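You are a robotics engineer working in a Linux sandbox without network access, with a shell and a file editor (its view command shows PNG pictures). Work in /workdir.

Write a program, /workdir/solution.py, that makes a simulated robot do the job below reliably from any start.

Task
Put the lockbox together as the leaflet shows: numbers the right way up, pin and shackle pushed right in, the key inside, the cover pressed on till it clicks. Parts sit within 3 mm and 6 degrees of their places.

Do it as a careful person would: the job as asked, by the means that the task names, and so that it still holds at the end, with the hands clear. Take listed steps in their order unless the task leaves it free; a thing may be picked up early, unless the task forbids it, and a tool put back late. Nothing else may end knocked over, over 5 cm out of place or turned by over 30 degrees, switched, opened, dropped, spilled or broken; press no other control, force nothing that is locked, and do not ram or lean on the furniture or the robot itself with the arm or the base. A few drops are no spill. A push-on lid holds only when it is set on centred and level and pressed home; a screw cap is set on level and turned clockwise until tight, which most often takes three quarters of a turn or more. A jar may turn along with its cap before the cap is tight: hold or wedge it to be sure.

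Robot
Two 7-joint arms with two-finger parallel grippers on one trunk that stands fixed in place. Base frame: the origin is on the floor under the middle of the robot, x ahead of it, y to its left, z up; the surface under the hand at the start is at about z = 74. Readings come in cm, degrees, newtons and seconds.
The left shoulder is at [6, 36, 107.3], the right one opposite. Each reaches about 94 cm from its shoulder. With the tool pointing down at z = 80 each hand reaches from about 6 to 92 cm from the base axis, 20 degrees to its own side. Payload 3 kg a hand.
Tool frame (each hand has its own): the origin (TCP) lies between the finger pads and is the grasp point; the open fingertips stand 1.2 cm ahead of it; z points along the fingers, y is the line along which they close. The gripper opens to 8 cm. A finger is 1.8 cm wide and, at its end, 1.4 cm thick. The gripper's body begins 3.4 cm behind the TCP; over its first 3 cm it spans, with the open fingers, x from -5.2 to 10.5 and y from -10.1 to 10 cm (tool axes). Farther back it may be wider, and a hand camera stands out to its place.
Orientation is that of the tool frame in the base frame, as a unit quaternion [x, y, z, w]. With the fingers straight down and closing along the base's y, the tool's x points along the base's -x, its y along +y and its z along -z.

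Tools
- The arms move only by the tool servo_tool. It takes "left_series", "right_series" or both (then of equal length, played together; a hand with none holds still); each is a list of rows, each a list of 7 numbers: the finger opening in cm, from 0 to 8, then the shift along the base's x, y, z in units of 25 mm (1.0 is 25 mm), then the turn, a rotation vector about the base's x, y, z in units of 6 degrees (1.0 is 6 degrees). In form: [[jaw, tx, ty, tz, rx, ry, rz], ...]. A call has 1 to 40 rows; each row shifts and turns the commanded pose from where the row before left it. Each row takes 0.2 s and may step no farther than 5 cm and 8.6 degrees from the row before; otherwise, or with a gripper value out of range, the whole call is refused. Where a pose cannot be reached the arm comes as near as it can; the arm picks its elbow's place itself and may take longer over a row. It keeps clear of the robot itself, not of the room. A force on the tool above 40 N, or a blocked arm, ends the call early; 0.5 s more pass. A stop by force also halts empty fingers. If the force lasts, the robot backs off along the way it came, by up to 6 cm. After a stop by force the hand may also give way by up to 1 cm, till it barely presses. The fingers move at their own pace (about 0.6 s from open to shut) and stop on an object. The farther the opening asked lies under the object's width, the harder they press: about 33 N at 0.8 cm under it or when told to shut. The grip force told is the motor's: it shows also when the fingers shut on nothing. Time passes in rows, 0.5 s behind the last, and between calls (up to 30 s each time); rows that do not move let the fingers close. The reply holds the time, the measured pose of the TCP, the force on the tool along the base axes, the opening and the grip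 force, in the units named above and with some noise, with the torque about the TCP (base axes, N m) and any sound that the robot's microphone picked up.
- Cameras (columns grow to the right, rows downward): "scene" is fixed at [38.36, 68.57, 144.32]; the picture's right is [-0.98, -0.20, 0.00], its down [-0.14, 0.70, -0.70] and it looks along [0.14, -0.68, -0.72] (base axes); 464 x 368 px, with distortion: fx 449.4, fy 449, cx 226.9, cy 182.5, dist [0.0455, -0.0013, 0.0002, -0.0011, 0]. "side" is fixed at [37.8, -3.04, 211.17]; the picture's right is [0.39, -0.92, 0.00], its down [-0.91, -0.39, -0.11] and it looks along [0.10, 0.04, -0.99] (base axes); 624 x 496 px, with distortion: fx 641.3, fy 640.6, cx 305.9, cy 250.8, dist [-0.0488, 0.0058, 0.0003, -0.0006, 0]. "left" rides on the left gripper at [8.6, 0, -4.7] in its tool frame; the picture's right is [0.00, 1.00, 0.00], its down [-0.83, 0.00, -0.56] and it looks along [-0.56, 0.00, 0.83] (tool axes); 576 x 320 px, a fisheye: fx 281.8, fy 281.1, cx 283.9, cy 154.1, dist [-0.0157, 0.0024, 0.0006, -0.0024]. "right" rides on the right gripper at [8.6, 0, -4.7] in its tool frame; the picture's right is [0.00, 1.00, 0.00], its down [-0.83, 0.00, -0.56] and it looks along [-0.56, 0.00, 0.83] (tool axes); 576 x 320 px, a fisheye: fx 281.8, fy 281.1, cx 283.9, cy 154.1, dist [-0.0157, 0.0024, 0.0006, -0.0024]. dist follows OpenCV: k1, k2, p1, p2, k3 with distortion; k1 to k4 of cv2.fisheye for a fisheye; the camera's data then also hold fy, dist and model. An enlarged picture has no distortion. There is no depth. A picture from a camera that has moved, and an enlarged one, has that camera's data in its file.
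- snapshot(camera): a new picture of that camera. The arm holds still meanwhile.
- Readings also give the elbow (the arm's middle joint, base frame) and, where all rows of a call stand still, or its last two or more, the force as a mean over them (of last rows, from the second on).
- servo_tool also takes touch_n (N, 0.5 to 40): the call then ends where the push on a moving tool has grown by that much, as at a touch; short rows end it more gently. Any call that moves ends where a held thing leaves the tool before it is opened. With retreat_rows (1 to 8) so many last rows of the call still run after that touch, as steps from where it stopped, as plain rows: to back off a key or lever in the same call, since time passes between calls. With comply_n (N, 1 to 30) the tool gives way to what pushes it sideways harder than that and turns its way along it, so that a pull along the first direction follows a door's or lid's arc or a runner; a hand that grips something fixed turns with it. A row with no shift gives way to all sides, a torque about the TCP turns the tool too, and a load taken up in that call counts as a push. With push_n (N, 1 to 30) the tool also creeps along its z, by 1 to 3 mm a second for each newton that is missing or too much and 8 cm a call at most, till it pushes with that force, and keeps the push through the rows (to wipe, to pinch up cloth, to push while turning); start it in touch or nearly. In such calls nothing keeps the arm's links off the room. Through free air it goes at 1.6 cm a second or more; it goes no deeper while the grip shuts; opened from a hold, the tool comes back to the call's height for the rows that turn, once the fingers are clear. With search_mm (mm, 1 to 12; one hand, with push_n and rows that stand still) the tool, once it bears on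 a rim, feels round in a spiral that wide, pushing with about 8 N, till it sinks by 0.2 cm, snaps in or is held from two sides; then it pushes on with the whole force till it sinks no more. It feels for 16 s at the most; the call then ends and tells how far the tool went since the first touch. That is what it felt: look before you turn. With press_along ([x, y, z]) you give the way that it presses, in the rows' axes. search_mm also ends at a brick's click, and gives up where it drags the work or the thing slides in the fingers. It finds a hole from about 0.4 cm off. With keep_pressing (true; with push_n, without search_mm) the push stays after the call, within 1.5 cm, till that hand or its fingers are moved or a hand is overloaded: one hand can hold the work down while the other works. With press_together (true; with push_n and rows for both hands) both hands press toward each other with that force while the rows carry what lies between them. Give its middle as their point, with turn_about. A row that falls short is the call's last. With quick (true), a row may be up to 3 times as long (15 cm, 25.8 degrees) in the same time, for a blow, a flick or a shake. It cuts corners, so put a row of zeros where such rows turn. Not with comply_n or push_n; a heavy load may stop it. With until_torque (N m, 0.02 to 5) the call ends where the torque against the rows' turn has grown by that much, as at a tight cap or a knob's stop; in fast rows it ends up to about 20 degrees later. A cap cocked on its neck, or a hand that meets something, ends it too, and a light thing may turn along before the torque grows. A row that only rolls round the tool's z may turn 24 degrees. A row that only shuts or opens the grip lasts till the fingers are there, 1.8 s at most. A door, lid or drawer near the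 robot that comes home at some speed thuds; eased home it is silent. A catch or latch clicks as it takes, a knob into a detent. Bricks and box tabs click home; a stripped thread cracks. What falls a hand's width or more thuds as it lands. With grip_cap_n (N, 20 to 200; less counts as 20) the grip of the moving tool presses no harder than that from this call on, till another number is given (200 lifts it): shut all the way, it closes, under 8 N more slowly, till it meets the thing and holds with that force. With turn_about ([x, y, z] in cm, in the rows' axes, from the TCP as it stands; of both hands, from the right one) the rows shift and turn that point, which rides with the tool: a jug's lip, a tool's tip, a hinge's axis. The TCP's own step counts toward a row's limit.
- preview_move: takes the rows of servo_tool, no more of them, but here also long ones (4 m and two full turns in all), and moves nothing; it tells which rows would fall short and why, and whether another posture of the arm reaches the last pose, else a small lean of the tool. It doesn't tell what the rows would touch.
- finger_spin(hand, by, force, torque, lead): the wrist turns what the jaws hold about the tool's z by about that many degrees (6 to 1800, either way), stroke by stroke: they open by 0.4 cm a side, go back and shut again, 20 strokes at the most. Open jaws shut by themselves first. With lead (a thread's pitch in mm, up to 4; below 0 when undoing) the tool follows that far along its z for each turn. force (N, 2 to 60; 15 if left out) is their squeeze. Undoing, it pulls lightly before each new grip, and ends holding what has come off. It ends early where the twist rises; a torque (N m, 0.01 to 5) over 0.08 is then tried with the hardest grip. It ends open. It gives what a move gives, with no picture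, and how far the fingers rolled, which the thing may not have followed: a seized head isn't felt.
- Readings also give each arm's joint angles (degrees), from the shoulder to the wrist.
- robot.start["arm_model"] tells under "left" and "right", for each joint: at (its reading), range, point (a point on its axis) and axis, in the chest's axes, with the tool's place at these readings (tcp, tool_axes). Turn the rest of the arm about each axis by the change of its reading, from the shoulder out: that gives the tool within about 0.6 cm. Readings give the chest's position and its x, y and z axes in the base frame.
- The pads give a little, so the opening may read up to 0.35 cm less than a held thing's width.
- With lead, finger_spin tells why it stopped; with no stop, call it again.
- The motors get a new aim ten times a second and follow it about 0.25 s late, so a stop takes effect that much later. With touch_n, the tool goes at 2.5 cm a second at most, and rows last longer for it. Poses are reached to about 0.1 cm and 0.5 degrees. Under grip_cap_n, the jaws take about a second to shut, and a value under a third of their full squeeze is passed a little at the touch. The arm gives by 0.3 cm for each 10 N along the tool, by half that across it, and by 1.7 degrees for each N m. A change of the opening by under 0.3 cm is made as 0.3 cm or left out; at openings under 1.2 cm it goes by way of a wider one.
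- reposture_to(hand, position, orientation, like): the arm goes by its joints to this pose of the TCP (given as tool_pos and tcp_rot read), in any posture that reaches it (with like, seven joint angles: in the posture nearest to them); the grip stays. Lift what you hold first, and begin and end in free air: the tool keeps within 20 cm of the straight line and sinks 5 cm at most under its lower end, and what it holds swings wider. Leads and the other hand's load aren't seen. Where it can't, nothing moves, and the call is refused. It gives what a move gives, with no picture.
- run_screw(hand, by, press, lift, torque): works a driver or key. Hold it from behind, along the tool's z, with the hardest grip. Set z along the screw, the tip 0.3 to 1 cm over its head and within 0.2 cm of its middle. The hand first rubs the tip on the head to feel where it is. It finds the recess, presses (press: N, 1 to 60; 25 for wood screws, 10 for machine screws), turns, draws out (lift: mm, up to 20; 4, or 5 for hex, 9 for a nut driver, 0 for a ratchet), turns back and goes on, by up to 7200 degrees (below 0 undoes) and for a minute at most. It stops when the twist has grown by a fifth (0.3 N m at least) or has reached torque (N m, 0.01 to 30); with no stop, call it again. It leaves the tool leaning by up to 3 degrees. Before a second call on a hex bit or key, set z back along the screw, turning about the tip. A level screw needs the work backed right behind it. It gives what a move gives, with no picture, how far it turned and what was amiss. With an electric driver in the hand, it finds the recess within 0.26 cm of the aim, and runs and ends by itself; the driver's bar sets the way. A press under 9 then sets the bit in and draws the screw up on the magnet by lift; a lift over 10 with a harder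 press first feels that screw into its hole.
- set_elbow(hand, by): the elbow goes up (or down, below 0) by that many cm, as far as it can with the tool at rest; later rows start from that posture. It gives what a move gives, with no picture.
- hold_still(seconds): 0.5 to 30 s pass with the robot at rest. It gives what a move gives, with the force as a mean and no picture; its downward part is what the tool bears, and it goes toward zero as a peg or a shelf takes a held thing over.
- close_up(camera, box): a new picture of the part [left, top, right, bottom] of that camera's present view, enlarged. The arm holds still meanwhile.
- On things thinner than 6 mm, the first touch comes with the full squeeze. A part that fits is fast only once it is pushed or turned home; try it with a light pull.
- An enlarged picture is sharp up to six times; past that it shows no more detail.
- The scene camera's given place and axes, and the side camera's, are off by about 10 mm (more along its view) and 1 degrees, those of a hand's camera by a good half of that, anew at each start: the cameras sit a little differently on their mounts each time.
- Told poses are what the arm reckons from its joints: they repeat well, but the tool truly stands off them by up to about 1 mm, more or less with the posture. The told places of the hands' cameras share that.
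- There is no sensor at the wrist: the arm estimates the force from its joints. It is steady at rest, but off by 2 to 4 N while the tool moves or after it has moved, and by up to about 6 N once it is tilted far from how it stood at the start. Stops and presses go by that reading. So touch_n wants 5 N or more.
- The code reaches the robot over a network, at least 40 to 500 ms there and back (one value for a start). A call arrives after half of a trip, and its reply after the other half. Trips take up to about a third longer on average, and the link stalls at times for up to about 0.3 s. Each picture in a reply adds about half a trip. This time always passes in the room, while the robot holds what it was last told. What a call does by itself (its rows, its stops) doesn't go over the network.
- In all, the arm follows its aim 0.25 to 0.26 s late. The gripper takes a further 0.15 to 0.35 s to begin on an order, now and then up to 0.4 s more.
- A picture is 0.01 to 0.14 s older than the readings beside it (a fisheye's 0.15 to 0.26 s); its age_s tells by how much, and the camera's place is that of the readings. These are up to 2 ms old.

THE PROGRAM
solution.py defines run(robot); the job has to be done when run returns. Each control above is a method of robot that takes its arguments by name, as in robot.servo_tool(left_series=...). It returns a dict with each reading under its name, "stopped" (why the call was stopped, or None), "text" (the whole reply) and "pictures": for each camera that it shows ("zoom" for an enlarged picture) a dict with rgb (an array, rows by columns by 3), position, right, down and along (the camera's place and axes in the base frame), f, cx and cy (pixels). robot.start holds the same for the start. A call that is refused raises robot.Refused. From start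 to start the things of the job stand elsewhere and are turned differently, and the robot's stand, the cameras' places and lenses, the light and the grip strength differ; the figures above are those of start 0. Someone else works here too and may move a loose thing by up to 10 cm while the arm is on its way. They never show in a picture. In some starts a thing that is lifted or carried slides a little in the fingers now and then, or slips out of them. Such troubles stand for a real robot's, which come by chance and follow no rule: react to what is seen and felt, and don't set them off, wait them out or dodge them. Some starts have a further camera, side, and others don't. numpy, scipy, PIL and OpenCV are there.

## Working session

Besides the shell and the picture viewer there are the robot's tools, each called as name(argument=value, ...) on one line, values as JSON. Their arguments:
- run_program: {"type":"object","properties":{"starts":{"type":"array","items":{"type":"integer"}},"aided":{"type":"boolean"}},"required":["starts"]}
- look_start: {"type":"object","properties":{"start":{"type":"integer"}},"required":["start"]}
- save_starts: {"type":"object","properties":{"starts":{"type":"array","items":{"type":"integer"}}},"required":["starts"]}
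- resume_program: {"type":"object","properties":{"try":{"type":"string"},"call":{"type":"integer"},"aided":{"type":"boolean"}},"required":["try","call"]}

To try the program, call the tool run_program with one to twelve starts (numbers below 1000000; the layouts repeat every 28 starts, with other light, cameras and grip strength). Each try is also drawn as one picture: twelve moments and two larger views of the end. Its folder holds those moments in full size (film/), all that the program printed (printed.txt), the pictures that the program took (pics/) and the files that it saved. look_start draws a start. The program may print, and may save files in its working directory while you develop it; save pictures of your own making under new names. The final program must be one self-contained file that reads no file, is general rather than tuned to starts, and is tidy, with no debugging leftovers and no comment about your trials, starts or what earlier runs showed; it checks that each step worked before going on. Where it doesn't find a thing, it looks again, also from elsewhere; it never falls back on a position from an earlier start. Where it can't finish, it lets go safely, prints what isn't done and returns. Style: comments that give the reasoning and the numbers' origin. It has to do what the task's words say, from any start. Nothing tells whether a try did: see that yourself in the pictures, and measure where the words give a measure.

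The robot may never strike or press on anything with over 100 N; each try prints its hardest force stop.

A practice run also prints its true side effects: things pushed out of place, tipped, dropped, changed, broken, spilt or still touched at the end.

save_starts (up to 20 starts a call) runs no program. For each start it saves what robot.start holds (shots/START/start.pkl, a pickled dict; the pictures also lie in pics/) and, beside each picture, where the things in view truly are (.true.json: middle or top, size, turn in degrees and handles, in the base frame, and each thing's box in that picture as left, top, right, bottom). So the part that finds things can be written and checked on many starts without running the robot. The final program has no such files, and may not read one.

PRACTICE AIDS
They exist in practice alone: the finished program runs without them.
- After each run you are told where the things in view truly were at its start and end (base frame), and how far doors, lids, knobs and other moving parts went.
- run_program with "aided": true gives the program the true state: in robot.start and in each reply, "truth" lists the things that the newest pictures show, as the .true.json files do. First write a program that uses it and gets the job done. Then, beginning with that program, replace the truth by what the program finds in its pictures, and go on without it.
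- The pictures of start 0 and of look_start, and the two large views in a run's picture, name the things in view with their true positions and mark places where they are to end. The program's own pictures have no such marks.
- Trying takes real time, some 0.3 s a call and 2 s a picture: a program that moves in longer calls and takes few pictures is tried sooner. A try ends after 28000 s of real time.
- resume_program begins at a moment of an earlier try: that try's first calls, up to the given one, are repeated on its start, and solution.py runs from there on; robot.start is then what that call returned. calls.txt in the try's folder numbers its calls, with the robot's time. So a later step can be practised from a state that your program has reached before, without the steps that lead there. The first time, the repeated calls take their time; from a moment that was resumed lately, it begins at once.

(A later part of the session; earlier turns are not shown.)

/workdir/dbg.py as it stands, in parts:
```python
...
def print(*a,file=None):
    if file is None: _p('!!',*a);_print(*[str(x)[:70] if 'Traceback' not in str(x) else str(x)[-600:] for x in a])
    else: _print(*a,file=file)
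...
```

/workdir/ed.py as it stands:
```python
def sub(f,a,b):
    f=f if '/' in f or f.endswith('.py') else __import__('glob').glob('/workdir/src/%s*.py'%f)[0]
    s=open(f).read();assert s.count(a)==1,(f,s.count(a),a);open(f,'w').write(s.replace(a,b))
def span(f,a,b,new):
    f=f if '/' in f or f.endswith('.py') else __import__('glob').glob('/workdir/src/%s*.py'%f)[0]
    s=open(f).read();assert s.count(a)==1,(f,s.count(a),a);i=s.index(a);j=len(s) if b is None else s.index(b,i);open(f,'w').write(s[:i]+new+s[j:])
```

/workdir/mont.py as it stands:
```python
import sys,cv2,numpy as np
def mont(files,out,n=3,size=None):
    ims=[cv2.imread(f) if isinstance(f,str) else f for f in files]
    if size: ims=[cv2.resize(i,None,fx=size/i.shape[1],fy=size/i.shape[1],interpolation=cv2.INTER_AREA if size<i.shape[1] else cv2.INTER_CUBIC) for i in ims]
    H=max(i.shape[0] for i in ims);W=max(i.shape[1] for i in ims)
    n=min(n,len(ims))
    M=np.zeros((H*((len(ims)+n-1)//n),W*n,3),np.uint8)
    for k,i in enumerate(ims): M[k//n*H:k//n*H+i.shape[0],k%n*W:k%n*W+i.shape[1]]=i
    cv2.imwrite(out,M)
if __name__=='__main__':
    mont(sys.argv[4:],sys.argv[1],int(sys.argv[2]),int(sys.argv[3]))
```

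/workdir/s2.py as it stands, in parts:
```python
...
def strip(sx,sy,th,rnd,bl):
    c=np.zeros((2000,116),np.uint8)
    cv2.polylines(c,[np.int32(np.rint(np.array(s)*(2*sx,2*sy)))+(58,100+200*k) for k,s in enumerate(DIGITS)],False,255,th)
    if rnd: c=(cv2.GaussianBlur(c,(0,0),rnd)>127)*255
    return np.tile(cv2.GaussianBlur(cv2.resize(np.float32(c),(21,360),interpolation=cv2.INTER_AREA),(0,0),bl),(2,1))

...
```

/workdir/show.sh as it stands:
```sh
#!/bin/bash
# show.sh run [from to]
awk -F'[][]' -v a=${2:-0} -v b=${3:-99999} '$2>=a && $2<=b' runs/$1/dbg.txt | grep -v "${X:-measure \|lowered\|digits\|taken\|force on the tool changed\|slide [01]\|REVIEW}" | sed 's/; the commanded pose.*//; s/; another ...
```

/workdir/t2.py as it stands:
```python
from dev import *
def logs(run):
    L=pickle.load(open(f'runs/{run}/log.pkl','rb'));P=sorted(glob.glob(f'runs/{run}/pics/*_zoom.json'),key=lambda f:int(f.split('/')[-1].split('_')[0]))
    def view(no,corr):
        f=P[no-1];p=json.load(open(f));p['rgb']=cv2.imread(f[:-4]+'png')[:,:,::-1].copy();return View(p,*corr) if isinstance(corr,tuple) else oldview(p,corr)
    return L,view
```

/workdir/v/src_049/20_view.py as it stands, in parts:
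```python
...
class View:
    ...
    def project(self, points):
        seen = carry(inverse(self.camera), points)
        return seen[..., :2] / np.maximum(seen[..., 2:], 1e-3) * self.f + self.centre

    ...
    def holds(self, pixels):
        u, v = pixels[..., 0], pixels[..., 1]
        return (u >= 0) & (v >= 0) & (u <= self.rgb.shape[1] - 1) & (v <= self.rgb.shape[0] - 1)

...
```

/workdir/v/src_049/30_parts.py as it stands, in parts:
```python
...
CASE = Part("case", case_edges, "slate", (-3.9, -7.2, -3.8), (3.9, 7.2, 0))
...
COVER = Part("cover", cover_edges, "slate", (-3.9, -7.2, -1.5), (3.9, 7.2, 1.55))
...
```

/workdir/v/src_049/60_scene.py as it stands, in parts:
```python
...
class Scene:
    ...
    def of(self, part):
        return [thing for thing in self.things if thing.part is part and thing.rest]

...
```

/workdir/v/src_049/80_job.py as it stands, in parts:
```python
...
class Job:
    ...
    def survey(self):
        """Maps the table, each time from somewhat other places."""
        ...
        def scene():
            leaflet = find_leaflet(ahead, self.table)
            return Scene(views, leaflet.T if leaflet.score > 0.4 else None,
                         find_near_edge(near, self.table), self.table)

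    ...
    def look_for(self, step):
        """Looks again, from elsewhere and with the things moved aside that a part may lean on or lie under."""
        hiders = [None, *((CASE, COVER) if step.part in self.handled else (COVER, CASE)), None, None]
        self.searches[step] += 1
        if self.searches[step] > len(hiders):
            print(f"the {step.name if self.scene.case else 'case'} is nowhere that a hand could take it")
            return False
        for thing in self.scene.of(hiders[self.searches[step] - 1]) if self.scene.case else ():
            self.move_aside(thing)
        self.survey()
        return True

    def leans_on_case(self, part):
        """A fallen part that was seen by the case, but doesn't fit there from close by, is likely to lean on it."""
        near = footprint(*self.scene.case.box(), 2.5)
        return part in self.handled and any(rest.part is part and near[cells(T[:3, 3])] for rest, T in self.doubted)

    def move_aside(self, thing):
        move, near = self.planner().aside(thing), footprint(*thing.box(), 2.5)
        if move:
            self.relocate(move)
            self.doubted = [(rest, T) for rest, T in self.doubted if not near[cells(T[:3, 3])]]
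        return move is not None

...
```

View /workdir/v/a.png

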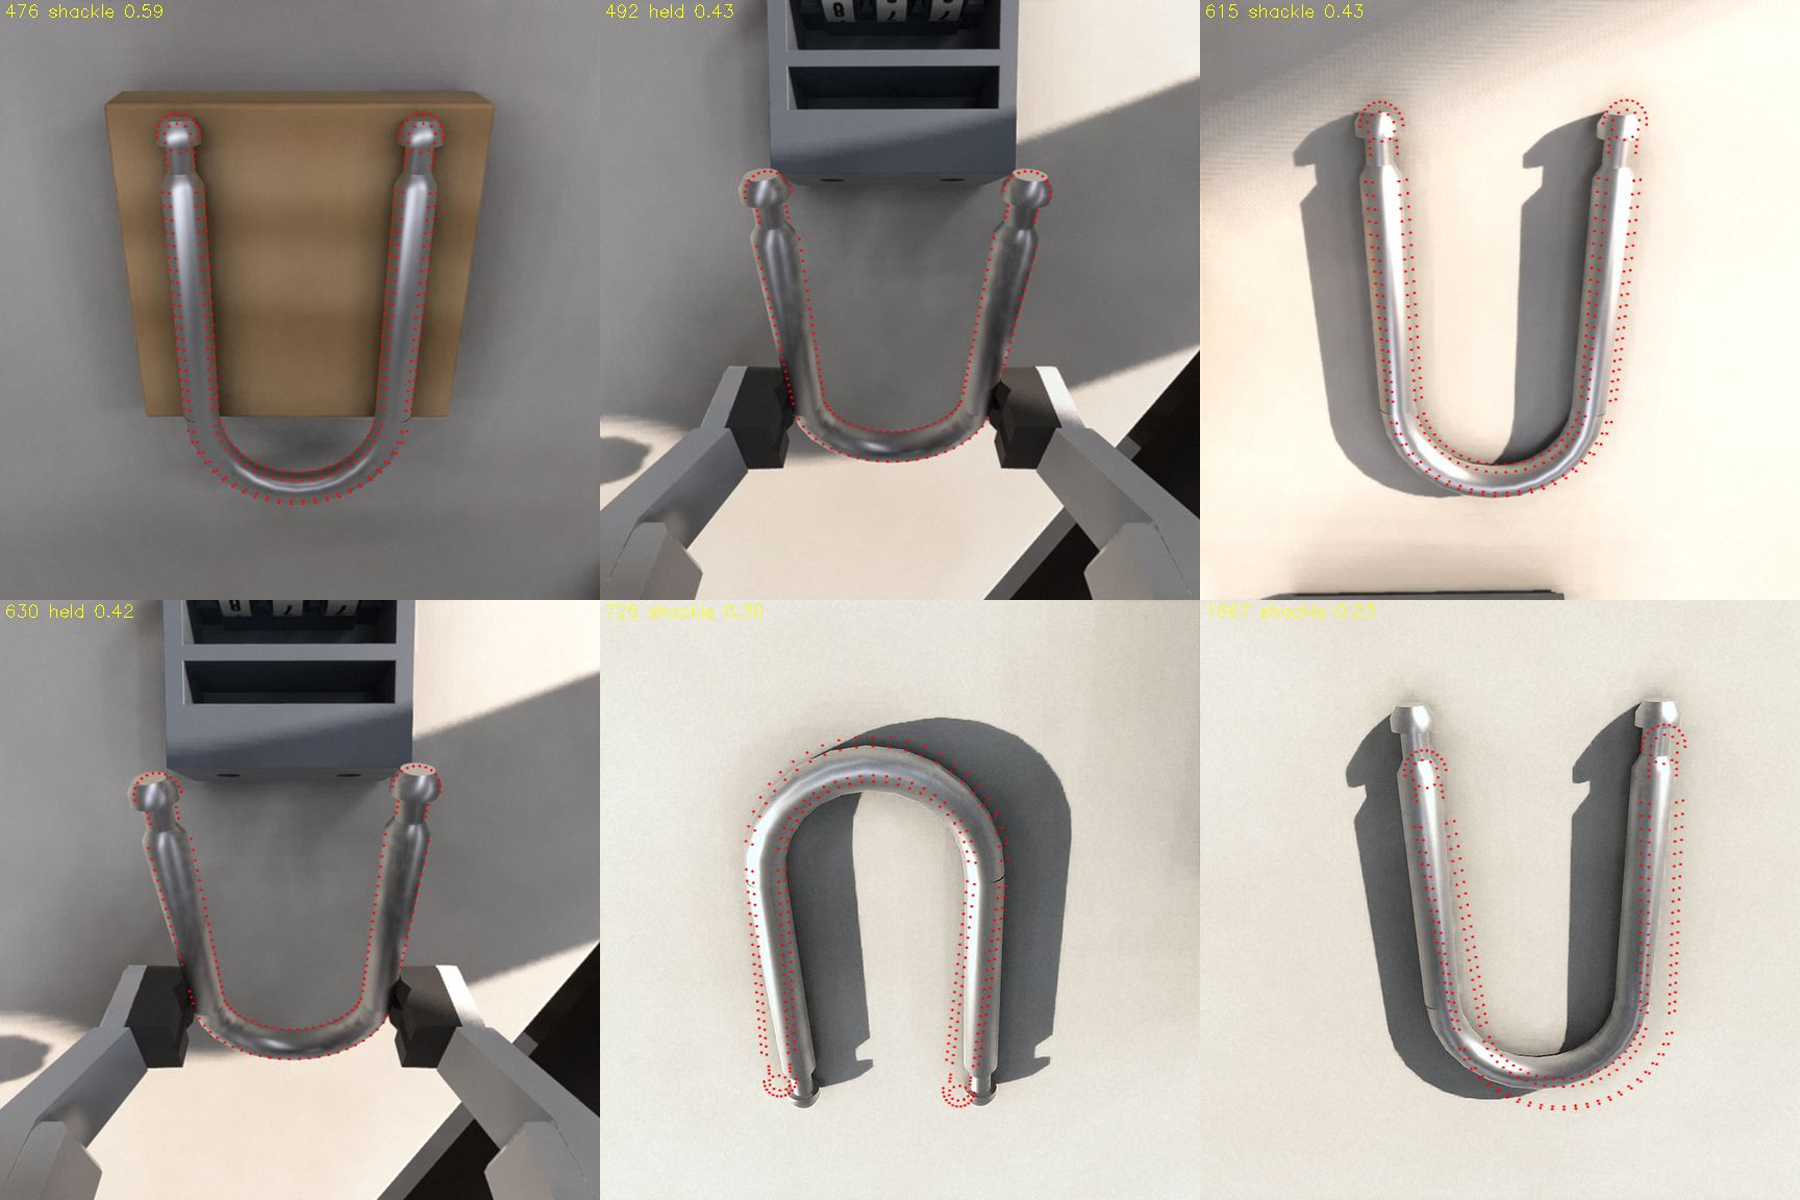

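```bash
cd /workdir && cat src/20_view.py
```

```text
# ---------------------------------------------------------------------------
# Pictures, and fitting a part's edges to them
# ---------------------------------------------------------------------------

class View:
    """An enlarged (hence undistorted) picture, the pose of the tool, and that of the camera on the tool."""

    def __init__(self, picture, tool, mount):
        self.rgb = picture["rgb"]
        self.f, self.centre = picture["f"], np.array([picture["cx"], picture["cy"]])
        self.tool, self.camera = tool, tool @ mount
        self.channels = {}

    @property
    def eye(self):
        return self.camera[:3, 3]

    def project(self, points):
        seen = carry(inverse(self.camera), points)
        return seen[..., :2] / np.maximum(seen[..., 2:], 1e-3) * self.f + self.centre

    def rays(self, pixels):
        flat = (np.asarray(pixels, float) - self.centre) / self.f
        return unit(np.concatenate([flat, np.ones_like(flat[..., :1])], -1) @ self.camera[:3, :3].T)

    def on_level(self, pixels, z):
        rays = self.rays(pixels)
        return self.eye + rays * ((z - self.eye[2]) / rays[..., 2:])

    def channel(self, name):
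        """A picture in which the part is dark. Logarithms make a step independent of the light."""
        if name not in self.channels:
            logs = np.log(cv2.GaussianBlur(self.rgb.astype(np.float32), (0, 0), 0.9) + 20)
            self.channels[name] = logs @ np.float32(CHANNELS[name])
        return self.channels[name]

    def slopes(self, name, sigma):
        """A channel's slopes, downward and across, after a blur of about sigma pixels."""
        sigma = 1.2 ** round(math.log(max(sigma, 1.0), 1.2))
        if (name, sigma) not in self.channels:
            self.channels[name, sigma] = np.gradient(cv2.GaussianBlur(self.channel(name), (0, 0), sigma) * sigma)
        return self.channels[name, sigma]

    def holds(self, pixels):
        u, v = pixels[..., 0], pixels[..., 1]
        return (u >= 0) & (v >= 0) & (u <= self.rgb.shape[1] - 1) & (v <= self.rgb.shape[0] - 1)

    def sample(self, image, pixels):
        return ndimage.map_coordinates(image, [pixels[..., 1], pixels[..., 0]], order=1, cval=np.nan)


# Weights of log red, green and blue.
CHANNELS = {"grey": (1 / 3, 1 / 3, 1 / 3), "slate": (1.3, 0.0, -0.3), "brass": (-0.4, -0.6, 1.0),
            "steel": (1.0, 0.0, -1.0), "warm": (-1.0, 0.0, 1.0), "red": (-1.0, 1.0, 0.0)}

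# Samples of a part's edges: points, their tangents, and vectors toward the darker side
# (zero where either side may be the darker one).
Edges = namedtuple("Edges", "points along inward")


def join(*edges):
    return Edges(*(np.concatenate(column) for column in zip(*edges)))


def select(edges, keep):
    return Edges(*(column[keep] for column in edges))


def line(a, b, inward, spacing=0.25):
    a, b = np.array(a, float), np.array(b, float)
    length = np.linalg.norm(b - a)
    # The ends are left out: the picture is blurred round a corner.
    margin = min(0.12 / length, 0.2)
    shares = np.linspace(margin, 1 - margin, max(3, int(length / spacing)))[:, None]
    ones = np.ones_like(shares)
    return Edges(a + shares * (b - a), ones * (b - a) / length, ones * np.asarray(inward, float))


def opening(x0, x1, y0, y1, z, dark=1.0):
    """The rim of a rectangular opening in a level face."""
    return join(line((x0, y0, z), (x1, y0, z), Y * dark), line((x0, y1, z), (x1, y1, z), -Y * dark),
                line((x0, y0, z), (x0, y1, z), X * dark), line((x1, y0, z), (x1, y1, z), -X * dark))


def box_outline(low, high, eye):
    """The edges of a dark box at which a face that the eye sees meets one that it doesn't."""
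    corners = np.array([low, high], float)
    seen = np.array([eye < corners[0], eye > corners[1]])
    found = []
    for k in range(3):
        i, j = (k + 1) % 3, (k + 2) % 3
        for side_i, side_j in np.ndindex(2, 2):
            if seen[side_i, i] != seen[side_j, j]:
                ends = corners.copy()
                ends[:, i], ends[:, j] = corners[side_i, i], corners[side_j, j]
                found.append(line(*ends, corners.mean(0) - ends.mean(0)))
    return join(*found)


def rod_outline(axis, along, radius, eye, dark=1.0):
    """Both outlines of a round rod, given points on its axis and its direction there."""
    along = np.broadcast_to(along, axis.shape)
    sight = eye - axis
    sight -= along * (sight * along).sum(1, keepdims=True)
    lean = radius / np.linalg.norm(sight, axis=1, keepdims=True)
    sides = [unit(sight) * lean + sign * np.cross(along, unit(sight)) * np.sqrt(1 - lean ** 2)
             for sign in (1, -1)]
    return join(*(Edges(axis + radius * side, along, -side * dark) for side in sides))


def ring(x, radius, count=48):
    """A circle round the x axis; inward points to its middle."""
    angle = np.linspace(0, 2 * np.pi, count, endpoint=False)[:, None]
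    out = np.cos(angle) * Y + np.sin(angle) * Z
    return Edges(x * X + radius * out, np.cross(X, out), -out)


def placed(T, edges):
    return Edges(carry(T, edges.points), edges.along @ T[:3, :3].T, edges.inward @ T[:3, :3].T)


def facing(edges, eye):
    """How squarely the eye looks at the outer side of each edge, from -1 to 1."""
    return -(unit(eye - edges.points) * edges.inward).sum(1)


def behind_box(points, eye, low, high):
    """Which points a box hides from the eye."""
    way = eye - points
    way = np.where(abs(way) < 1e-9, 1e-9, way)
    a, b = (np.asarray(low) - points) / way, (np.asarray(high) - points) / way
    enter, leave = np.minimum(a, b).max(-1), np.maximum(a, b).min(-1)
    return (enter < leave) & (leave > 0) & (enter < 1)


Trace = namedtuple("Trace", "points pixels normals signed")


def trace(model, T, view, screens):
    """Where a model's visible edges lie in a view; screens are posed boxes that hide things."""
    edges = model(carry(inverse(T), view.eye))
    points = carry(T, edges.points)
    shown = np.ones(len(points), bool)
    for S, low, high in screens:
        shown &= ~behind_box(carry(inverse(S), points), carry(inverse(S), view.eye), low, high)
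    edges, points = select(edges, shown), points[shown]
    pixels = view.project(points)
    normals = unit(view.project(carry(T, edges.points + 0.01 * edges.along)) - pixels)[:, ::-1] * (1, -1)
    darker = (normals * (view.project(carry(T, edges.points + 0.01 * edges.inward)) - pixels)).sum(1)
    return Trace(points, pixels, normals * np.where(darker > 0, -1, 1)[:, None], edges.inward.any(1))


def find_edges(view, channel, traced, reach):
    """For each traced point: how many pixels along its normal the best edge lies, and its slope."""
    steps = np.arange(-reach - 2, reach + 3)
    tangents = traced.normals[:, ::-1] * (1, -1)
    grid = (traced.pixels[:, None, None] + traced.normals[:, None, None] * steps[:, None, None]
            + tangents[:, None, None] * np.array([-3, -1.5, 0, 1.5, 3])[:, None])
    profile = view.sample(view.channel(channel), grid).mean(2)
    slope = (profile[:, 2:] - profile[:, :-2]) / 2
    inside = np.isfinite(slope).all(1)
    slope = np.nan_to_num(np.where(traced.signed[:, None], slope, abs(slope)))
    a, b, c = slope[:, :-2], slope[:, 1:-1], slope[:, 2:]
    # The root keeps a strong edge farther off from outbidding a clear one close by.
    merit = np.sqrt(np.maximum(b, 0)) * ((b >= a) & (b >= c)) * (1 - 0.6 * (steps[2:-2] / reach) ** 2)
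    rows, best = np.arange(len(merit)), merit.argmax(1)
    a, b, c = a[rows, best], b[rows, best], c[rows, best]
    offset = steps[2:-2][best] + np.clip(0.5 * (a - c) / np.minimum(a - 2 * b + c, -1e-9), -0.5, 0.5)
    return offset, np.where(merit[rows, best] > 0, b, 0), inside


FAINTEST_EDGE = 0.012  # slope of the log picture per pixel; the grain stays under half of this

Fit = namedtuple("Fit", "T score")


def fit(models, T, views, spread, channel="grey", reach=0.3, screens=(), prior=None):
    """Moves a part's pose T till its edges lie on those of the views.

    models gives the part's edges for an eye (one for all views, or one each). spread tells how far
    the part may be from the prior, along and about its own axes. reach (cm) is how far off an edge
    is looked for at first. The score is the share of the edges in view that were found in place.
    """
    models = models if isinstance(models, list) else [models] * len(views)
    prior = T if prior is None else prior
    stiffness = np.diag(1 / np.asarray(spread, float) ** 2)
    for share in (1, 1, 0.7, 0.5, 0.3, 0.15, 0, 0):
        rows, misses, trusts, widths, count, near = [], [], [], [], 0, 1.5
        for model, view in zip(models, views):
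            traced = trace(model, T, view, screens)
            seen = carry(inverse(view.camera), traced.points)
            if not len(seen):
                continue
            scale = view.f / max(np.median(seen[:, 2]), 1)
            near = max(near, 0.035 * scale)  # the shapes are known to about a third of a millimetre
            pixels = int(np.clip(share * reach * scale, max(3, 0.035 * scale + 1), 60))
            offset, slope, inside = find_edges(view, channel, traced, pixels)
            # How an edge's pixel moves along its normal when its point moves, in the part's axes.
            pull = np.c_[traced.normals, -(traced.normals * seen[:, :2]).sum(1) / seen[:, 2]]
            pull = (pull * view.f / seen[:, 2:]) @ (inverse(T) @ view.camera)[:3, :3].T
            lever = np.cross(carry(inverse(T), traced.points), pull) * math.radians(1)
            good = inside & (slope > FAINTEST_EDGE)
            count += inside.sum()
            rows.append(np.c_[pull, lever][good])
            misses.append(offset[good])
            trusts.append(np.minimum(slope[good] / (3 * FAINTEST_EDGE), 1))
            widths.append(np.full(good.sum(), pixels / 3))
        if count < 12:
            return Fit(T, 0.0)
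        rows, misses, trusts, widths = (np.concatenate(v) for v in (rows, misses, trusts, widths))
        step, away = np.zeros(6), as_six(inverse(prior) @ T)
        for _ in range(6):
            weights = trusts / (1 + ((misses - rows @ step) / widths) ** 2) ** 2 / (2 * widths) ** 2
            information = rows.T @ (rows * weights[:, None]) + stiffness
            step = np.linalg.solve(information, rows.T @ (misses * weights) - stiffness @ away)
        T = T @ as_pose(step)
        score = (abs(misses - rows @ step) < near).sum() / count
    return Fit(T, score)


def merits(models, T, views, moves, channel="grey", blur=0.15, screens=()):
    """For each pose T @ move: how well the part's edges meet the blurred edges of the views (-1 to 1)."""
    models = models if isinstance(models, list) else [models] * len(views)
    merit = np.zeros(len(moves))
    for model, view in zip(models, views):
        traced = trace(model, T, view, screens)
        keep = slice(None, None, 1 + len(traced.points) // 120)
        own = carry(inverse(T), traced.points[keep])
        own = np.float32(np.c_[own, np.ones(len(own))].T)
        down, across = view.slopes(channel, blur * view.f / np.linalg.norm(view.eye - T[:3, 3]))
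        normals, (height, width) = np.float32(traced.normals[keep]), down.shape
        lens = np.c_[np.diag([view.f, view.f, 1])[:, :2], (*view.centre, 1), np.zeros(3)]
        projections = np.float32(lens @ inverse(view.camera) @ T @ moves)
        for first in range(0, len(moves), 1000):
            u, v, depth = projections[first:first + 1000].transpose(1, 0, 2) @ own
            u, v = (np.rint(w / np.maximum(depth, 0.1)).astype(np.int32) for w in (u, v))
            inside = (u >= 0) & (v >= 0) & (u < width) & (v < height)
            index = (v * width + u) * inside
            slope = across.take(index) * normals[:, 0] + down.take(index) * normals[:, 1]
            slope = np.where(traced.signed[keep], slope, abs(slope))
            # Saturating the slope counts edges rather than their contrast.
            merit[first:first + 1000] += (np.tanh(slope / 0.12) * inside).sum(1) / max(own.shape[1], 1)
    return merit / len(views)


def search(models, T, views, moves, channel="grey", blur=0.15, screens=()):
    merit = merits(models, T, views, moves, channel, blur, screens)
    return Fit(T @ moves[merit.argmax()], merit.max())


def grid(*ranges):
    """All poses with each of the six numbers taken from its range, given as (half width, step)."""
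    axes = [np.arange(-round(r[0] / r[1]), round(r[0] / r[1]) + 1) * r[1] if r else [0] for r in ranges]
    six = np.stack(np.meshgrid(*axes, indexing="ij"), -1).reshape(-1, 6).astype(float)
    moves = np.tile(np.eye(4), (len(six), 1, 1))
    moves[:, :3, :3] = Rotation.from_rotvec(six[:, 3:], degrees=True).as_matrix()
    moves[:, :3, 3] = six[:, :3]
    return moves
```

```bash
cd /workdir && python3 - <<'EOF'
from t2 import *
run='049_start65';L,view=logs(run)
ims=[]
for e in [e for e in L if e['kind']=='survey'][:]:
    print(e['call'],[(n,T[:2,3].round(1)) for n,T in e['things'] if n in('key','cover')])
e=[e for e in L if e['kind']=='survey'][-1]
V=[view(*v) for v in e['views']];P=np.array([54.7,17.3,74.5])
for v in V:
    q=v.project(P)
    if v.holds(q):
        u,w=q.astype(int);im=cv2.copyMakeBorder(v.rgb[:,:,::-1],150,150,150,150,0)[w:w+300,u:u+300];ims.append(cv2.resize(im,(450,450)))
mont(ims,'v/a.png',4)
EOF
X=zzz ./show.sh 049_start65 597 620
```

```text
71 [('cover', array([54.6, 23.6]))]
364 [('cover', array([54.5, 23.5]))]
469 [('cover', array([54.5, 23.6]))]
597 [('cover', array([54.5, 23.5]))]
681 [('cover', array([54.5, 23.4]))]
785 [('cover', array([54.5, 23.4]))]
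855 [('cover', array([54.5, 23.4]))]
939 [('cover', array([54.5, 23.4]))]
[597] 769s   review shackle True [ 0.04  0.24 -0.15 -5.62 -0.03 -1.5 ]
[597] 769s REVIEW done: 5
[597] 769s SURVEY case(43.4 -0.1 -58) cover(54.5 23.5 -33)
[606] 787s   measure cover 0.89 [ 0.04  0.11 -0.06  0.47 -1.52  0.01]
[610] 791s   measure cover 0.82 [ 0.01  0.01  0.05 -0.15  0.32  0.04]
[614] 797s   lowered [ 0.06 -0.01  0.01] [ 2.9 -0.9  0.9] rows left None
[616] 799s    stop stopped in row 5 (left hand): the held thing left the tool
[616] 800s !! the left hand has lost what it held; looking again
```

View /workdir/v/a.png

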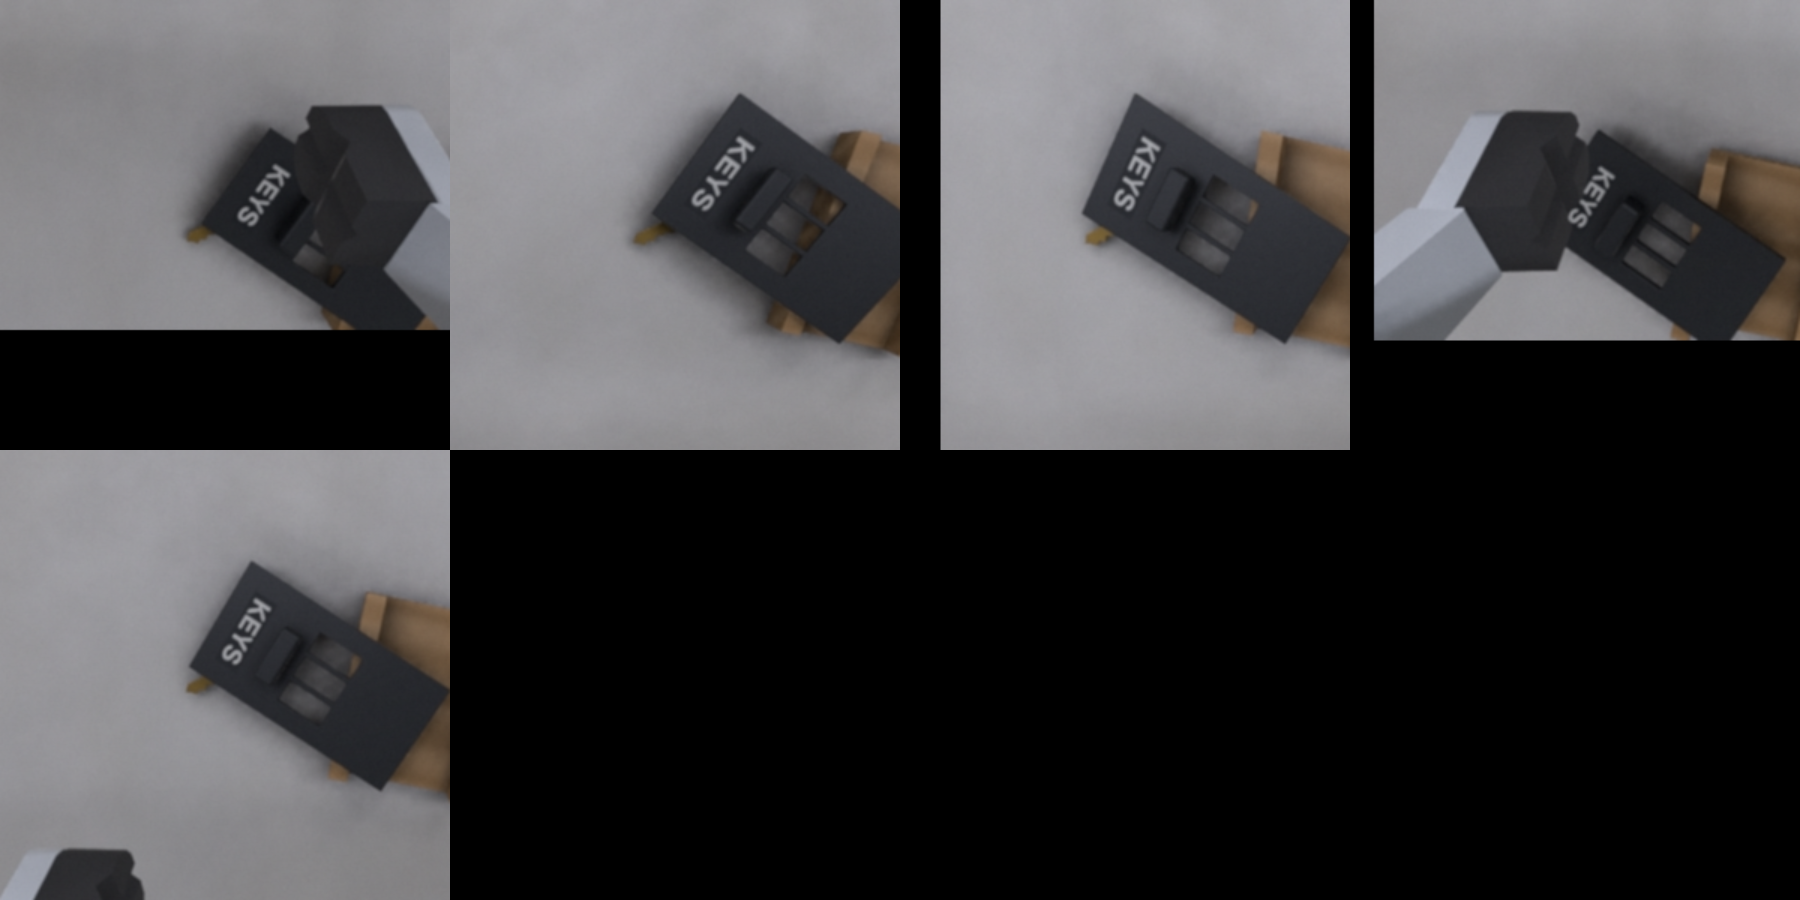

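```bash
cd /workdir && python3 - <<'EOF'
from ed import *
span('80','        hiders = [None,','    def leans_on_case(','''        hiders = [None, *((CASE, COVER) if step.part in self.handled else (COVER, CASE)), None, COVER, None]
        if self.searches[step] == len(hiders):
            print(f"the {step.name if self.scene.case else 'case'} is nowhere that a hand could take it")
            return False
        for thing in self.scene.of(hiders[self.searches[step]]) if self.scene.case else ():
            self.move_aside(thing)
        self.searches[step] += 1
        self.survey()
        return True

''')
EOF
python3 - <<'EOF'
import glob,cv2,numpy as np
from mont import mont
seen={};
for f in sorted(glob.glob('/workdir/runs/*/')):
    s=int(f.split('start')[1].strip('/').split('_')[0])
    P=sorted(glob.glob(f+'pics/*_zoom.png'),key=lambda f:int(f.split('/')[-1].split('_')[0]))
    if len(P)>12 and int(f.split('/')[-2][:3])>=36: seen[s]=P
ims=[]
for s,P in sorted(seen.items()):
    im=cv2.resize(cv2.imread(P[4]),(250,234));cv2.putText(im,str(s),(4,20),0,.7,(0,255,255),2);ims.append(im)
print(len(ims));mont(ims,'/workdir/v/a.png',8)
EOF
```

```text
47
```

View /workdir/v/a.png

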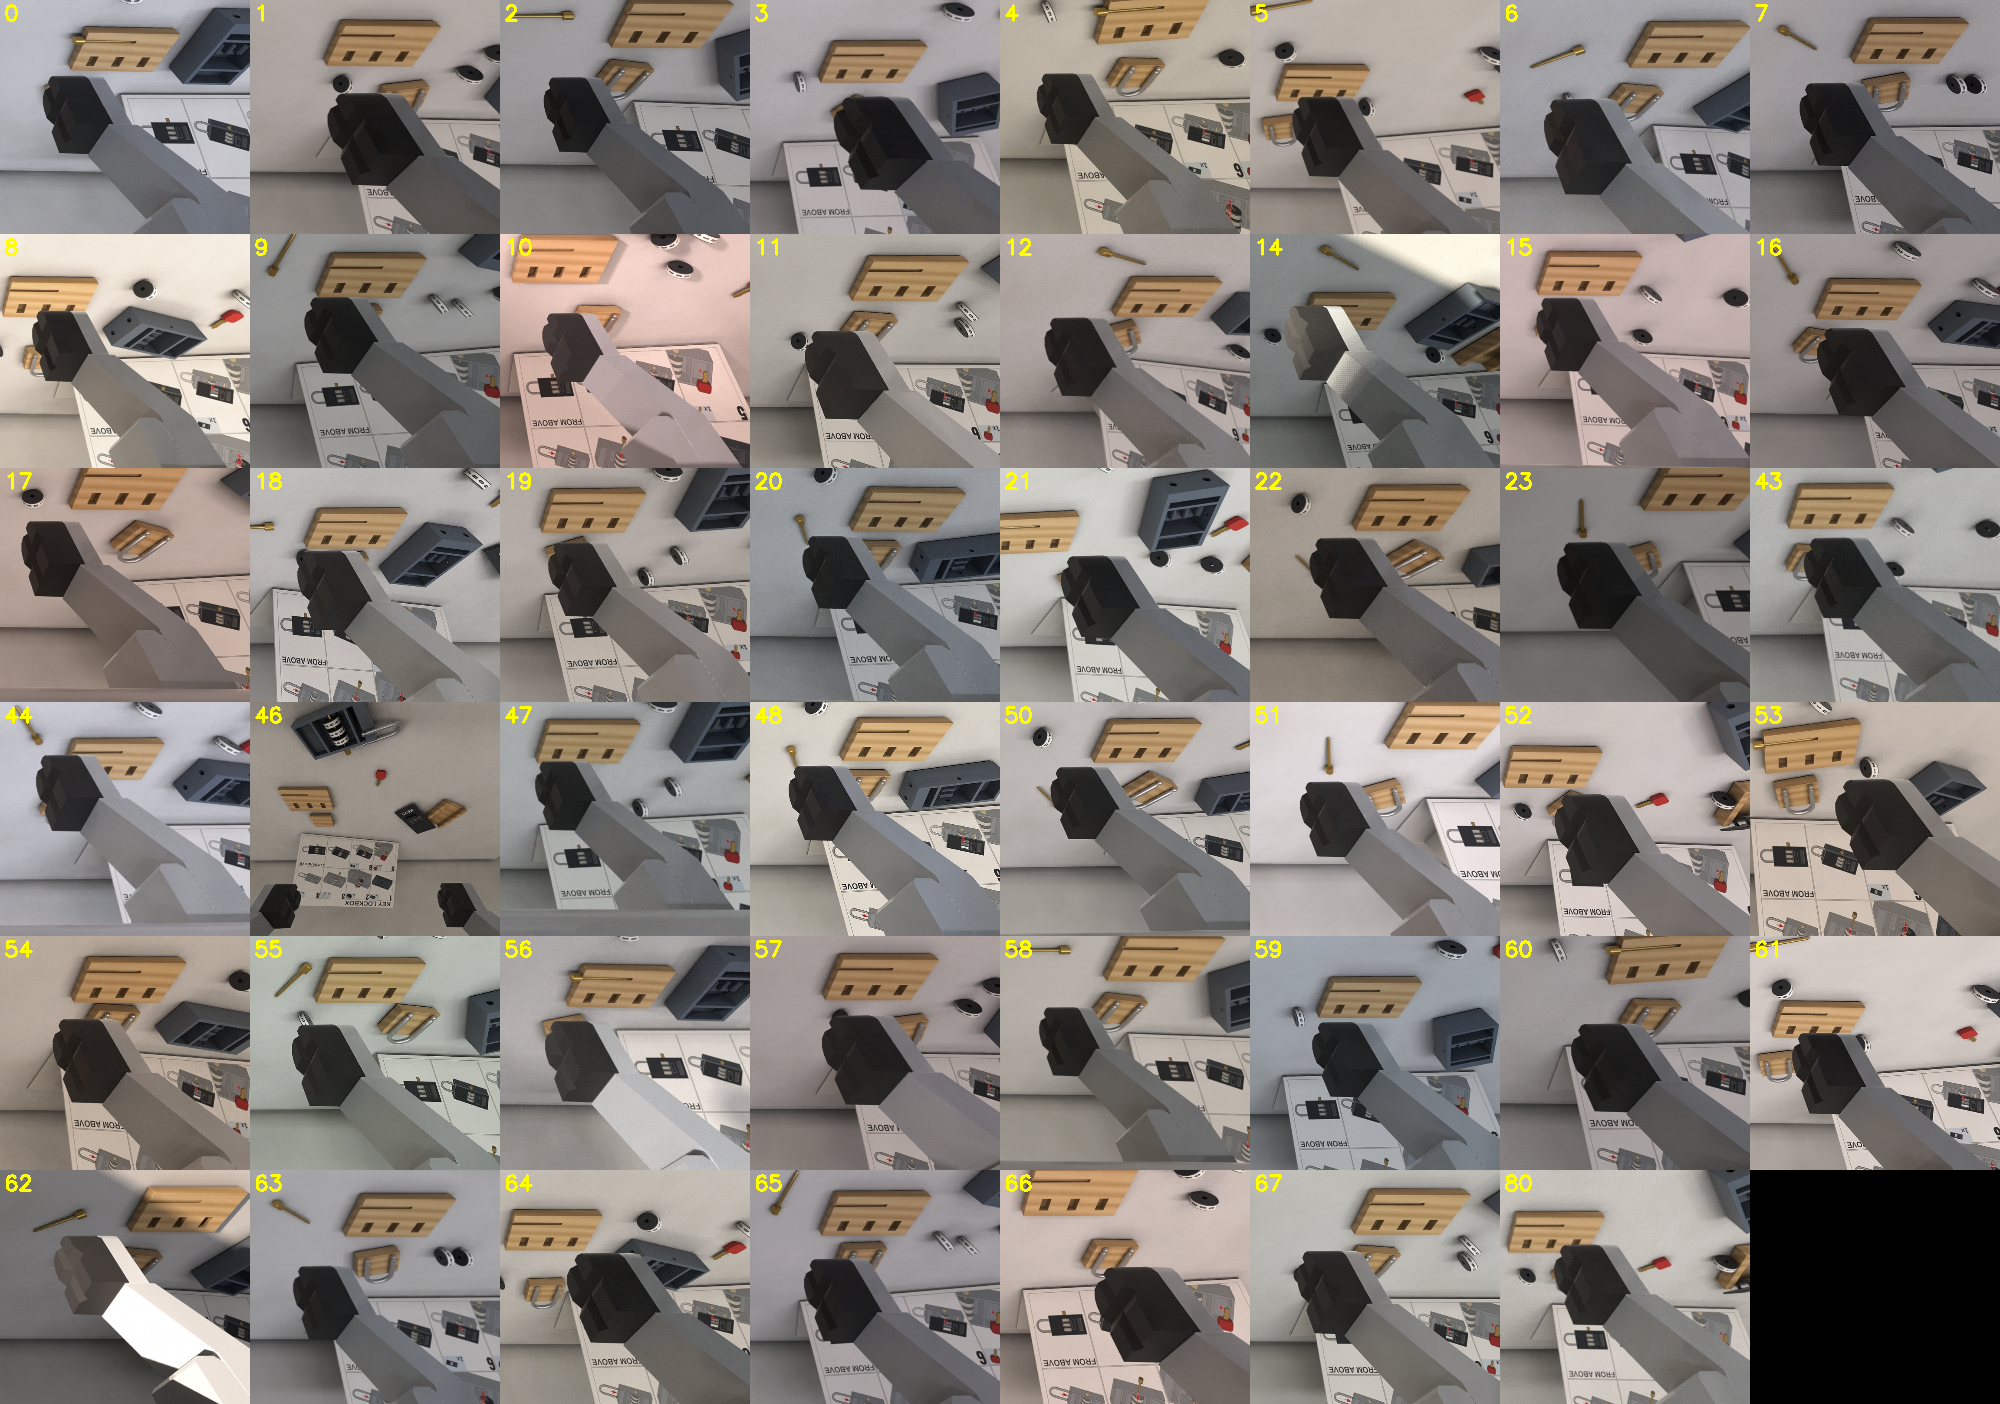

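save_starts(starts=[100,101,102,103,104,105,106,107,108,109,110,111,112,113,114,115,116,117,118,119])

```text
shots/100: start.pkl, pics/000_scene.true.json, pics/000_right.true.json, pics/000_left.true.json, pics/000_side.true.json
shots/101: start.pkl, pics/000_scene.true.json, pics/000_right.true.json, pics/000_left.true.json, pics/000_side.true.json
shots/102: start.pkl, pics/000_scene.true.json, pics/000_right.true.json, pics/000_left.true.json, pics/000_side.true.json
shots/103: start.pkl, pics/000_scene.true.json, pics/000_right.true.json, pics/000_left.true.json, pics/000_side.true.json
shots/104: start.pkl, pics/000_scene.true.json, pics/000_right.true.json, pics/000_left.true.json, pics/000_side.true.json
shots/105: start.pkl, pics/000_scene.true.json, pics/000_right.true.json, pics/000_left.true.json, pics/000_side.true.json
shots/106: start.pkl, pics/000_scene.true.json, pics/000_right.true.json, pics/000_left.true.json, pics/000_side.true.json
shots/107: start.pkl, pics/000_scene.true.json, pics/000_right.true.json, pics/000_left.true.json, pics/000_side.true.json
shots/108: start.pkl, pics/000_scene.true.json, pics/000_right.true.json, pics/000_left.true.json, pics/000_side.true.json
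shots/109: start.pkl, pics/000_scene.true.json, pics/000_right.true.json, pics/000_left.true.json, pics/000_side.true.json
shots/110: start.pkl, pics/000_scene.true.json, pics/000_right.true.json, pics/000_left.true.json, pics/000_side.true.json
shots/111: start.pkl, pics/000_scene.true.json, pics/000_right.true.json, pics/000_left.true.json, pics/000_side.true.json
shots/112: start.pkl, pics/000_scene.true.json, pics/000_right.true.json, pics/000_left.true.json, pics/000_side.true.json
shots/113: start.pkl, pics/000_scene.true.json, pics/000_right.true.json, pics/000_left.true.json, pics/000_side.true.json
shots/114: start.pkl, pics/000_scene.true.json, pics/000_right.true.json, pics/000_left.true.json, pics/000_side.true.json
shots/115: start.pkl, pics/000_scene.true.json, pics/000_right.true.json, pics/000_left.true.json, pics/000_side.true.json
shots/116: start.pkl, pics/000_scene.true.json, pics/000_right.true.json, pics/000_left.true.json, pics/000_side.true.json
shots/117: start.pkl, pics/000_scene.true.json, pics/000_right.true.json, pics/000_left.true.json, pics/000_side.true.json
shots/118: start.pkl, pics/000_scene.true.json, pics/000_right.true.json, pics/000_left.true.json, pics/000_side.true.json
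shots/119: start.pkl, pics/000_scene.true.json, pics/000_right.true.json, pics/000_left.true.json, pics/000_side.true.json
```

save_starts(starts=[120,121,122,123,124,125,126,127,128,129,130,131,132,133,134,135,136,137,138,139])

```text
shots/120: start.pkl, pics/000_scene.true.json, pics/000_right.true.json, pics/000_left.true.json, pics/000_side.true.json
shots/121: start.pkl, pics/000_scene.true.json, pics/000_right.true.json, pics/000_left.true.json, pics/000_side.true.json
shots/122: start.pkl, pics/000_scene.true.json, pics/000_right.true.json, pics/000_left.true.json, pics/000_side.true.json
shots/123: start.pkl, pics/000_scene.true.json, pics/000_right.true.json, pics/000_left.true.json, pics/000_side.true.json
shots/124: start.pkl, pics/000_scene.true.json, pics/000_right.true.json, pics/000_left.true.json, pics/000_side.true.json
shots/125: start.pkl, pics/000_scene.true.json, pics/000_right.true.json, pics/000_left.true.json, pics/000_side.true.json
shots/126: start.pkl, pics/000_scene.true.json, pics/000_right.true.json, pics/000_left.true.json, pics/000_side.true.json
shots/127: start.pkl, pics/000_scene.true.json, pics/000_right.true.json, pics/000_left.true.json, pics/000_side.true.json
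shots/128: start.pkl, pics/000_scene.true.json, pics/000_right.true.json, pics/000_left.true.json, pics/000_side.true.json
shots/129: start.pkl, pics/000_scene.true.json, pics/000_right.true.json, pics/000_left.true.json, pics/000_side.true.json
shots/130: start.pkl, pics/000_scene.true.json, pics/000_right.true.json, pics/000_left.true.json, pics/000_side.true.json
shots/131: start.pkl, pics/000_scene.true.json, pics/000_right.true.json, pics/000_left.true.json, pics/000_side.true.json
shots/132: start.pkl, pics/000_scene.true.json, pics/000_right.true.json, pics/000_left.true.json, pics/000_side.true.json
shots/133: start.pkl, pics/000_scene.true.json, pics/000_right.true.json, pics/000_left.true.json, pics/000_side.true.json
shots/134: start.pkl, pics/000_scene.true.json, pics/000_right.true.json, pics/000_left.true.json, pics/000_side.true.json
shots/135: start.pkl, pics/000_scene.true.json, pics/000_right.true.json, pics/000_left.true.json, pics/000_side.true.json
shots/136: start.pkl, pics/000_scene.true.json, pics/000_right.true.json, pics/000_left.true.json, pics/000_side.true.json
shots/137: start.pkl, pics/000_scene.true.json, pics/000_right.true.json, pics/000_left.true.json, pics/000_side.true.json
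shots/138: start.pkl, pics/000_scene.true.json, pics/000_right.true.json, pics/000_left.true.json, pics/000_side.true.json
shots/139: start.pkl, pics/000_scene.true.json, pics/000_right.true.json, pics/000_left.true.json, pics/000_side.true.json
```

save_starts(starts=[140,141,142,143,144,145,146,147,148,149,150,151,152,153,154,155,156,157,158,159])

```text
shots/140: start.pkl, pics/000_scene.true.json, pics/000_right.true.json, pics/000_left.true.json, pics/000_side.true.json
shots/141: start.pkl, pics/000_scene.true.json, pics/000_right.true.json, pics/000_left.true.json, pics/000_side.true.json
shots/142: start.pkl, pics/000_scene.true.json, pics/000_right.true.json, pics/000_left.true.json, pics/000_side.true.json
shots/143: start.pkl, pics/000_scene.true.json, pics/000_right.true.json, pics/000_left.true.json, pics/000_side.true.json
shots/144: start.pkl, pics/000_scene.true.json, pics/000_right.true.json, pics/000_left.true.json, pics/000_side.true.json
shots/145: start.pkl, pics/000_scene.true.json, pics/000_right.true.json, pics/000_left.true.json, pics/000_side.true.json
shots/146: start.pkl, pics/000_scene.true.json, pics/000_right.true.json, pics/000_left.true.json, pics/000_side.true.json
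shots/147: start.pkl, pics/000_scene.true.json, pics/000_right.true.json, pics/000_left.true.json, pics/000_side.true.json
shots/148: start.pkl, pics/000_scene.true.json, pics/000_right.true.json, pics/000_left.true.json, pics/000_side.true.json
shots/149: start.pkl, pics/000_scene.true.json, pics/000_right.true.json, pics/000_left.true.json, pics/000_side.true.json
shots/150: start.pkl, pics/000_scene.true.json, pics/000_right.true.json, pics/000_left.true.json, pics/000_side.true.json
shots/151: start.pkl, pics/000_scene.true.json, pics/000_right.true.json, pics/000_left.true.json, pics/000_side.true.json
shots/152: start.pkl, pics/000_scene.true.json, pics/000_right.true.json, pics/000_left.true.json, pics/000_side.true.json
shots/153: start.pkl, pics/000_scene.true.json, pics/000_right.true.json, pics/000_left.true.json, pics/000_side.true.json
shots/154: start.pkl, pics/000_scene.true.json, pics/000_right.true.json, pics/000_left.true.json, pics/000_side.true.json
shots/155: start.pkl, pics/000_scene.true.json, pics/000_right.true.json, pics/000_left.true.json, pics/000_side.true.json
shots/156: start.pkl, pics/000_scene.true.json, pics/000_right.true.json, pics/000_left.true.json, pics/000_side.true.json
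shots/157: start.pkl, pics/000_scene.true.json, pics/000_right.true.json, pics/000_left.true.json, pics/000_side.true.json
shots/158: start.pkl, pics/000_scene.true.json, pics/000_right.true.json, pics/000_left.true.json, pics/000_side.true.json
shots/159: start.pkl, pics/000_scene.true.json, pics/000_right.true.json, pics/000_left.true.json, pics/000_side.true.json
```

save_starts(starts=[160,161,162,163,164,165,166,167,168,169,170,171,172,173,174,175,176,177,178,179])

```text
shots/160: start.pkl, pics/000_scene.true.json, pics/000_right.true.json, pics/000_left.true.json, pics/000_side.true.json
shots/161: start.pkl, pics/000_scene.true.json, pics/000_right.true.json, pics/000_left.true.json, pics/000_side.true.json
shots/162: start.pkl, pics/000_scene.true.json, pics/000_right.true.json, pics/000_left.true.json, pics/000_side.true.json
shots/163: start.pkl, pics/000_scene.true.json, pics/000_right.true.json, pics/000_left.true.json, pics/000_side.true.json
shots/164: start.pkl, pics/000_scene.true.json, pics/000_right.true.json, pics/000_left.true.json, pics/000_side.true.json
shots/165: start.pkl, pics/000_scene.true.json, pics/000_right.true.json, pics/000_left.true.json, pics/000_side.true.json
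shots/166: start.pkl, pics/000_scene.true.json, pics/000_right.true.json, pics/000_left.true.json, pics/000_side.true.json
shots/167: start.pkl, pics/000_scene.true.json, pics/000_right.true.json, pics/000_left.true.json, pics/000_side.true.json
shots/168: start.pkl, pics/000_scene.true.json, pics/000_right.true.json, pics/000_left.true.json, pics/000_side.true.json
shots/169: start.pkl, pics/000_scene.true.json, pics/000_right.true.json, pics/000_left.true.json, pics/000_side.true.json
shots/170: start.pkl, pics/000_scene.true.json, pics/000_right.true.json, pics/000_left.true.json, pics/000_side.true.json
shots/171: start.pkl, pics/000_scene.true.json, pics/000_right.true.json, pics/000_left.true.json, pics/000_side.true.json
shots/172: start.pkl, pics/000_scene.true.json, pics/000_right.true.json, pics/000_left.true.json, pics/000_side.true.json
shots/173: start.pkl, pics/000_scene.true.json, pics/000_right.true.json, pics/000_left.true.json, pics/000_side.true.json
shots/174: start.pkl, pics/000_scene.true.json, pics/000_right.true.json, pics/000_left.true.json, pics/000_side.true.json
shots/175: start.pkl, pics/000_scene.true.json, pics/000_right.true.json, pics/000_left.true.json, pics/000_side.true.json
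shots/176: start.pkl, pics/000_scene.true.json, pics/000_right.true.json, pics/000_left.true.json, pics/000_side.true.json
shots/177: start.pkl, pics/000_scene.true.json, pics/000_right.true.json, pics/000_left.true.json, pics/000_side.true.json
shots/178: start.pkl, pics/000_scene.true.json, pics/000_right.true.json, pics/000_left.true.json, pics/000_side.true.json
shots/179: start.pkl, pics/000_scene.true.json, pics/000_right.true.json, pics/000_left.true.json, pics/000_side.true.json
```

```bash
cd /workdir && grep -n "hiders" src/80_job.py && python3 - <<'EOF'
import cv2,numpy as np
from mont import mont
ims=[]
for s in range(100,180):
    im=cv2.resize(cv2.imread(f'/workdir/shots/{s}/pics/000_side.png'),(180,143),interpolation=cv2.INTER_AREA);cv2.putText(im,str(s),(4,16),0,.55,(0,255,255),2);ims.append(im)
mont(ims,'/workdir/v/a.png',10)
EOF
```

```text
479:        hiders = [None, *((CASE, COVER) if step.part in self.handled else (COVER, CASE)), None, COVER, None]
480:        if self.searches[step] == len(hiders):
483:        for thing in self.scene.of(hiders[self.searches[step]]) if self.scene.case else ():
```

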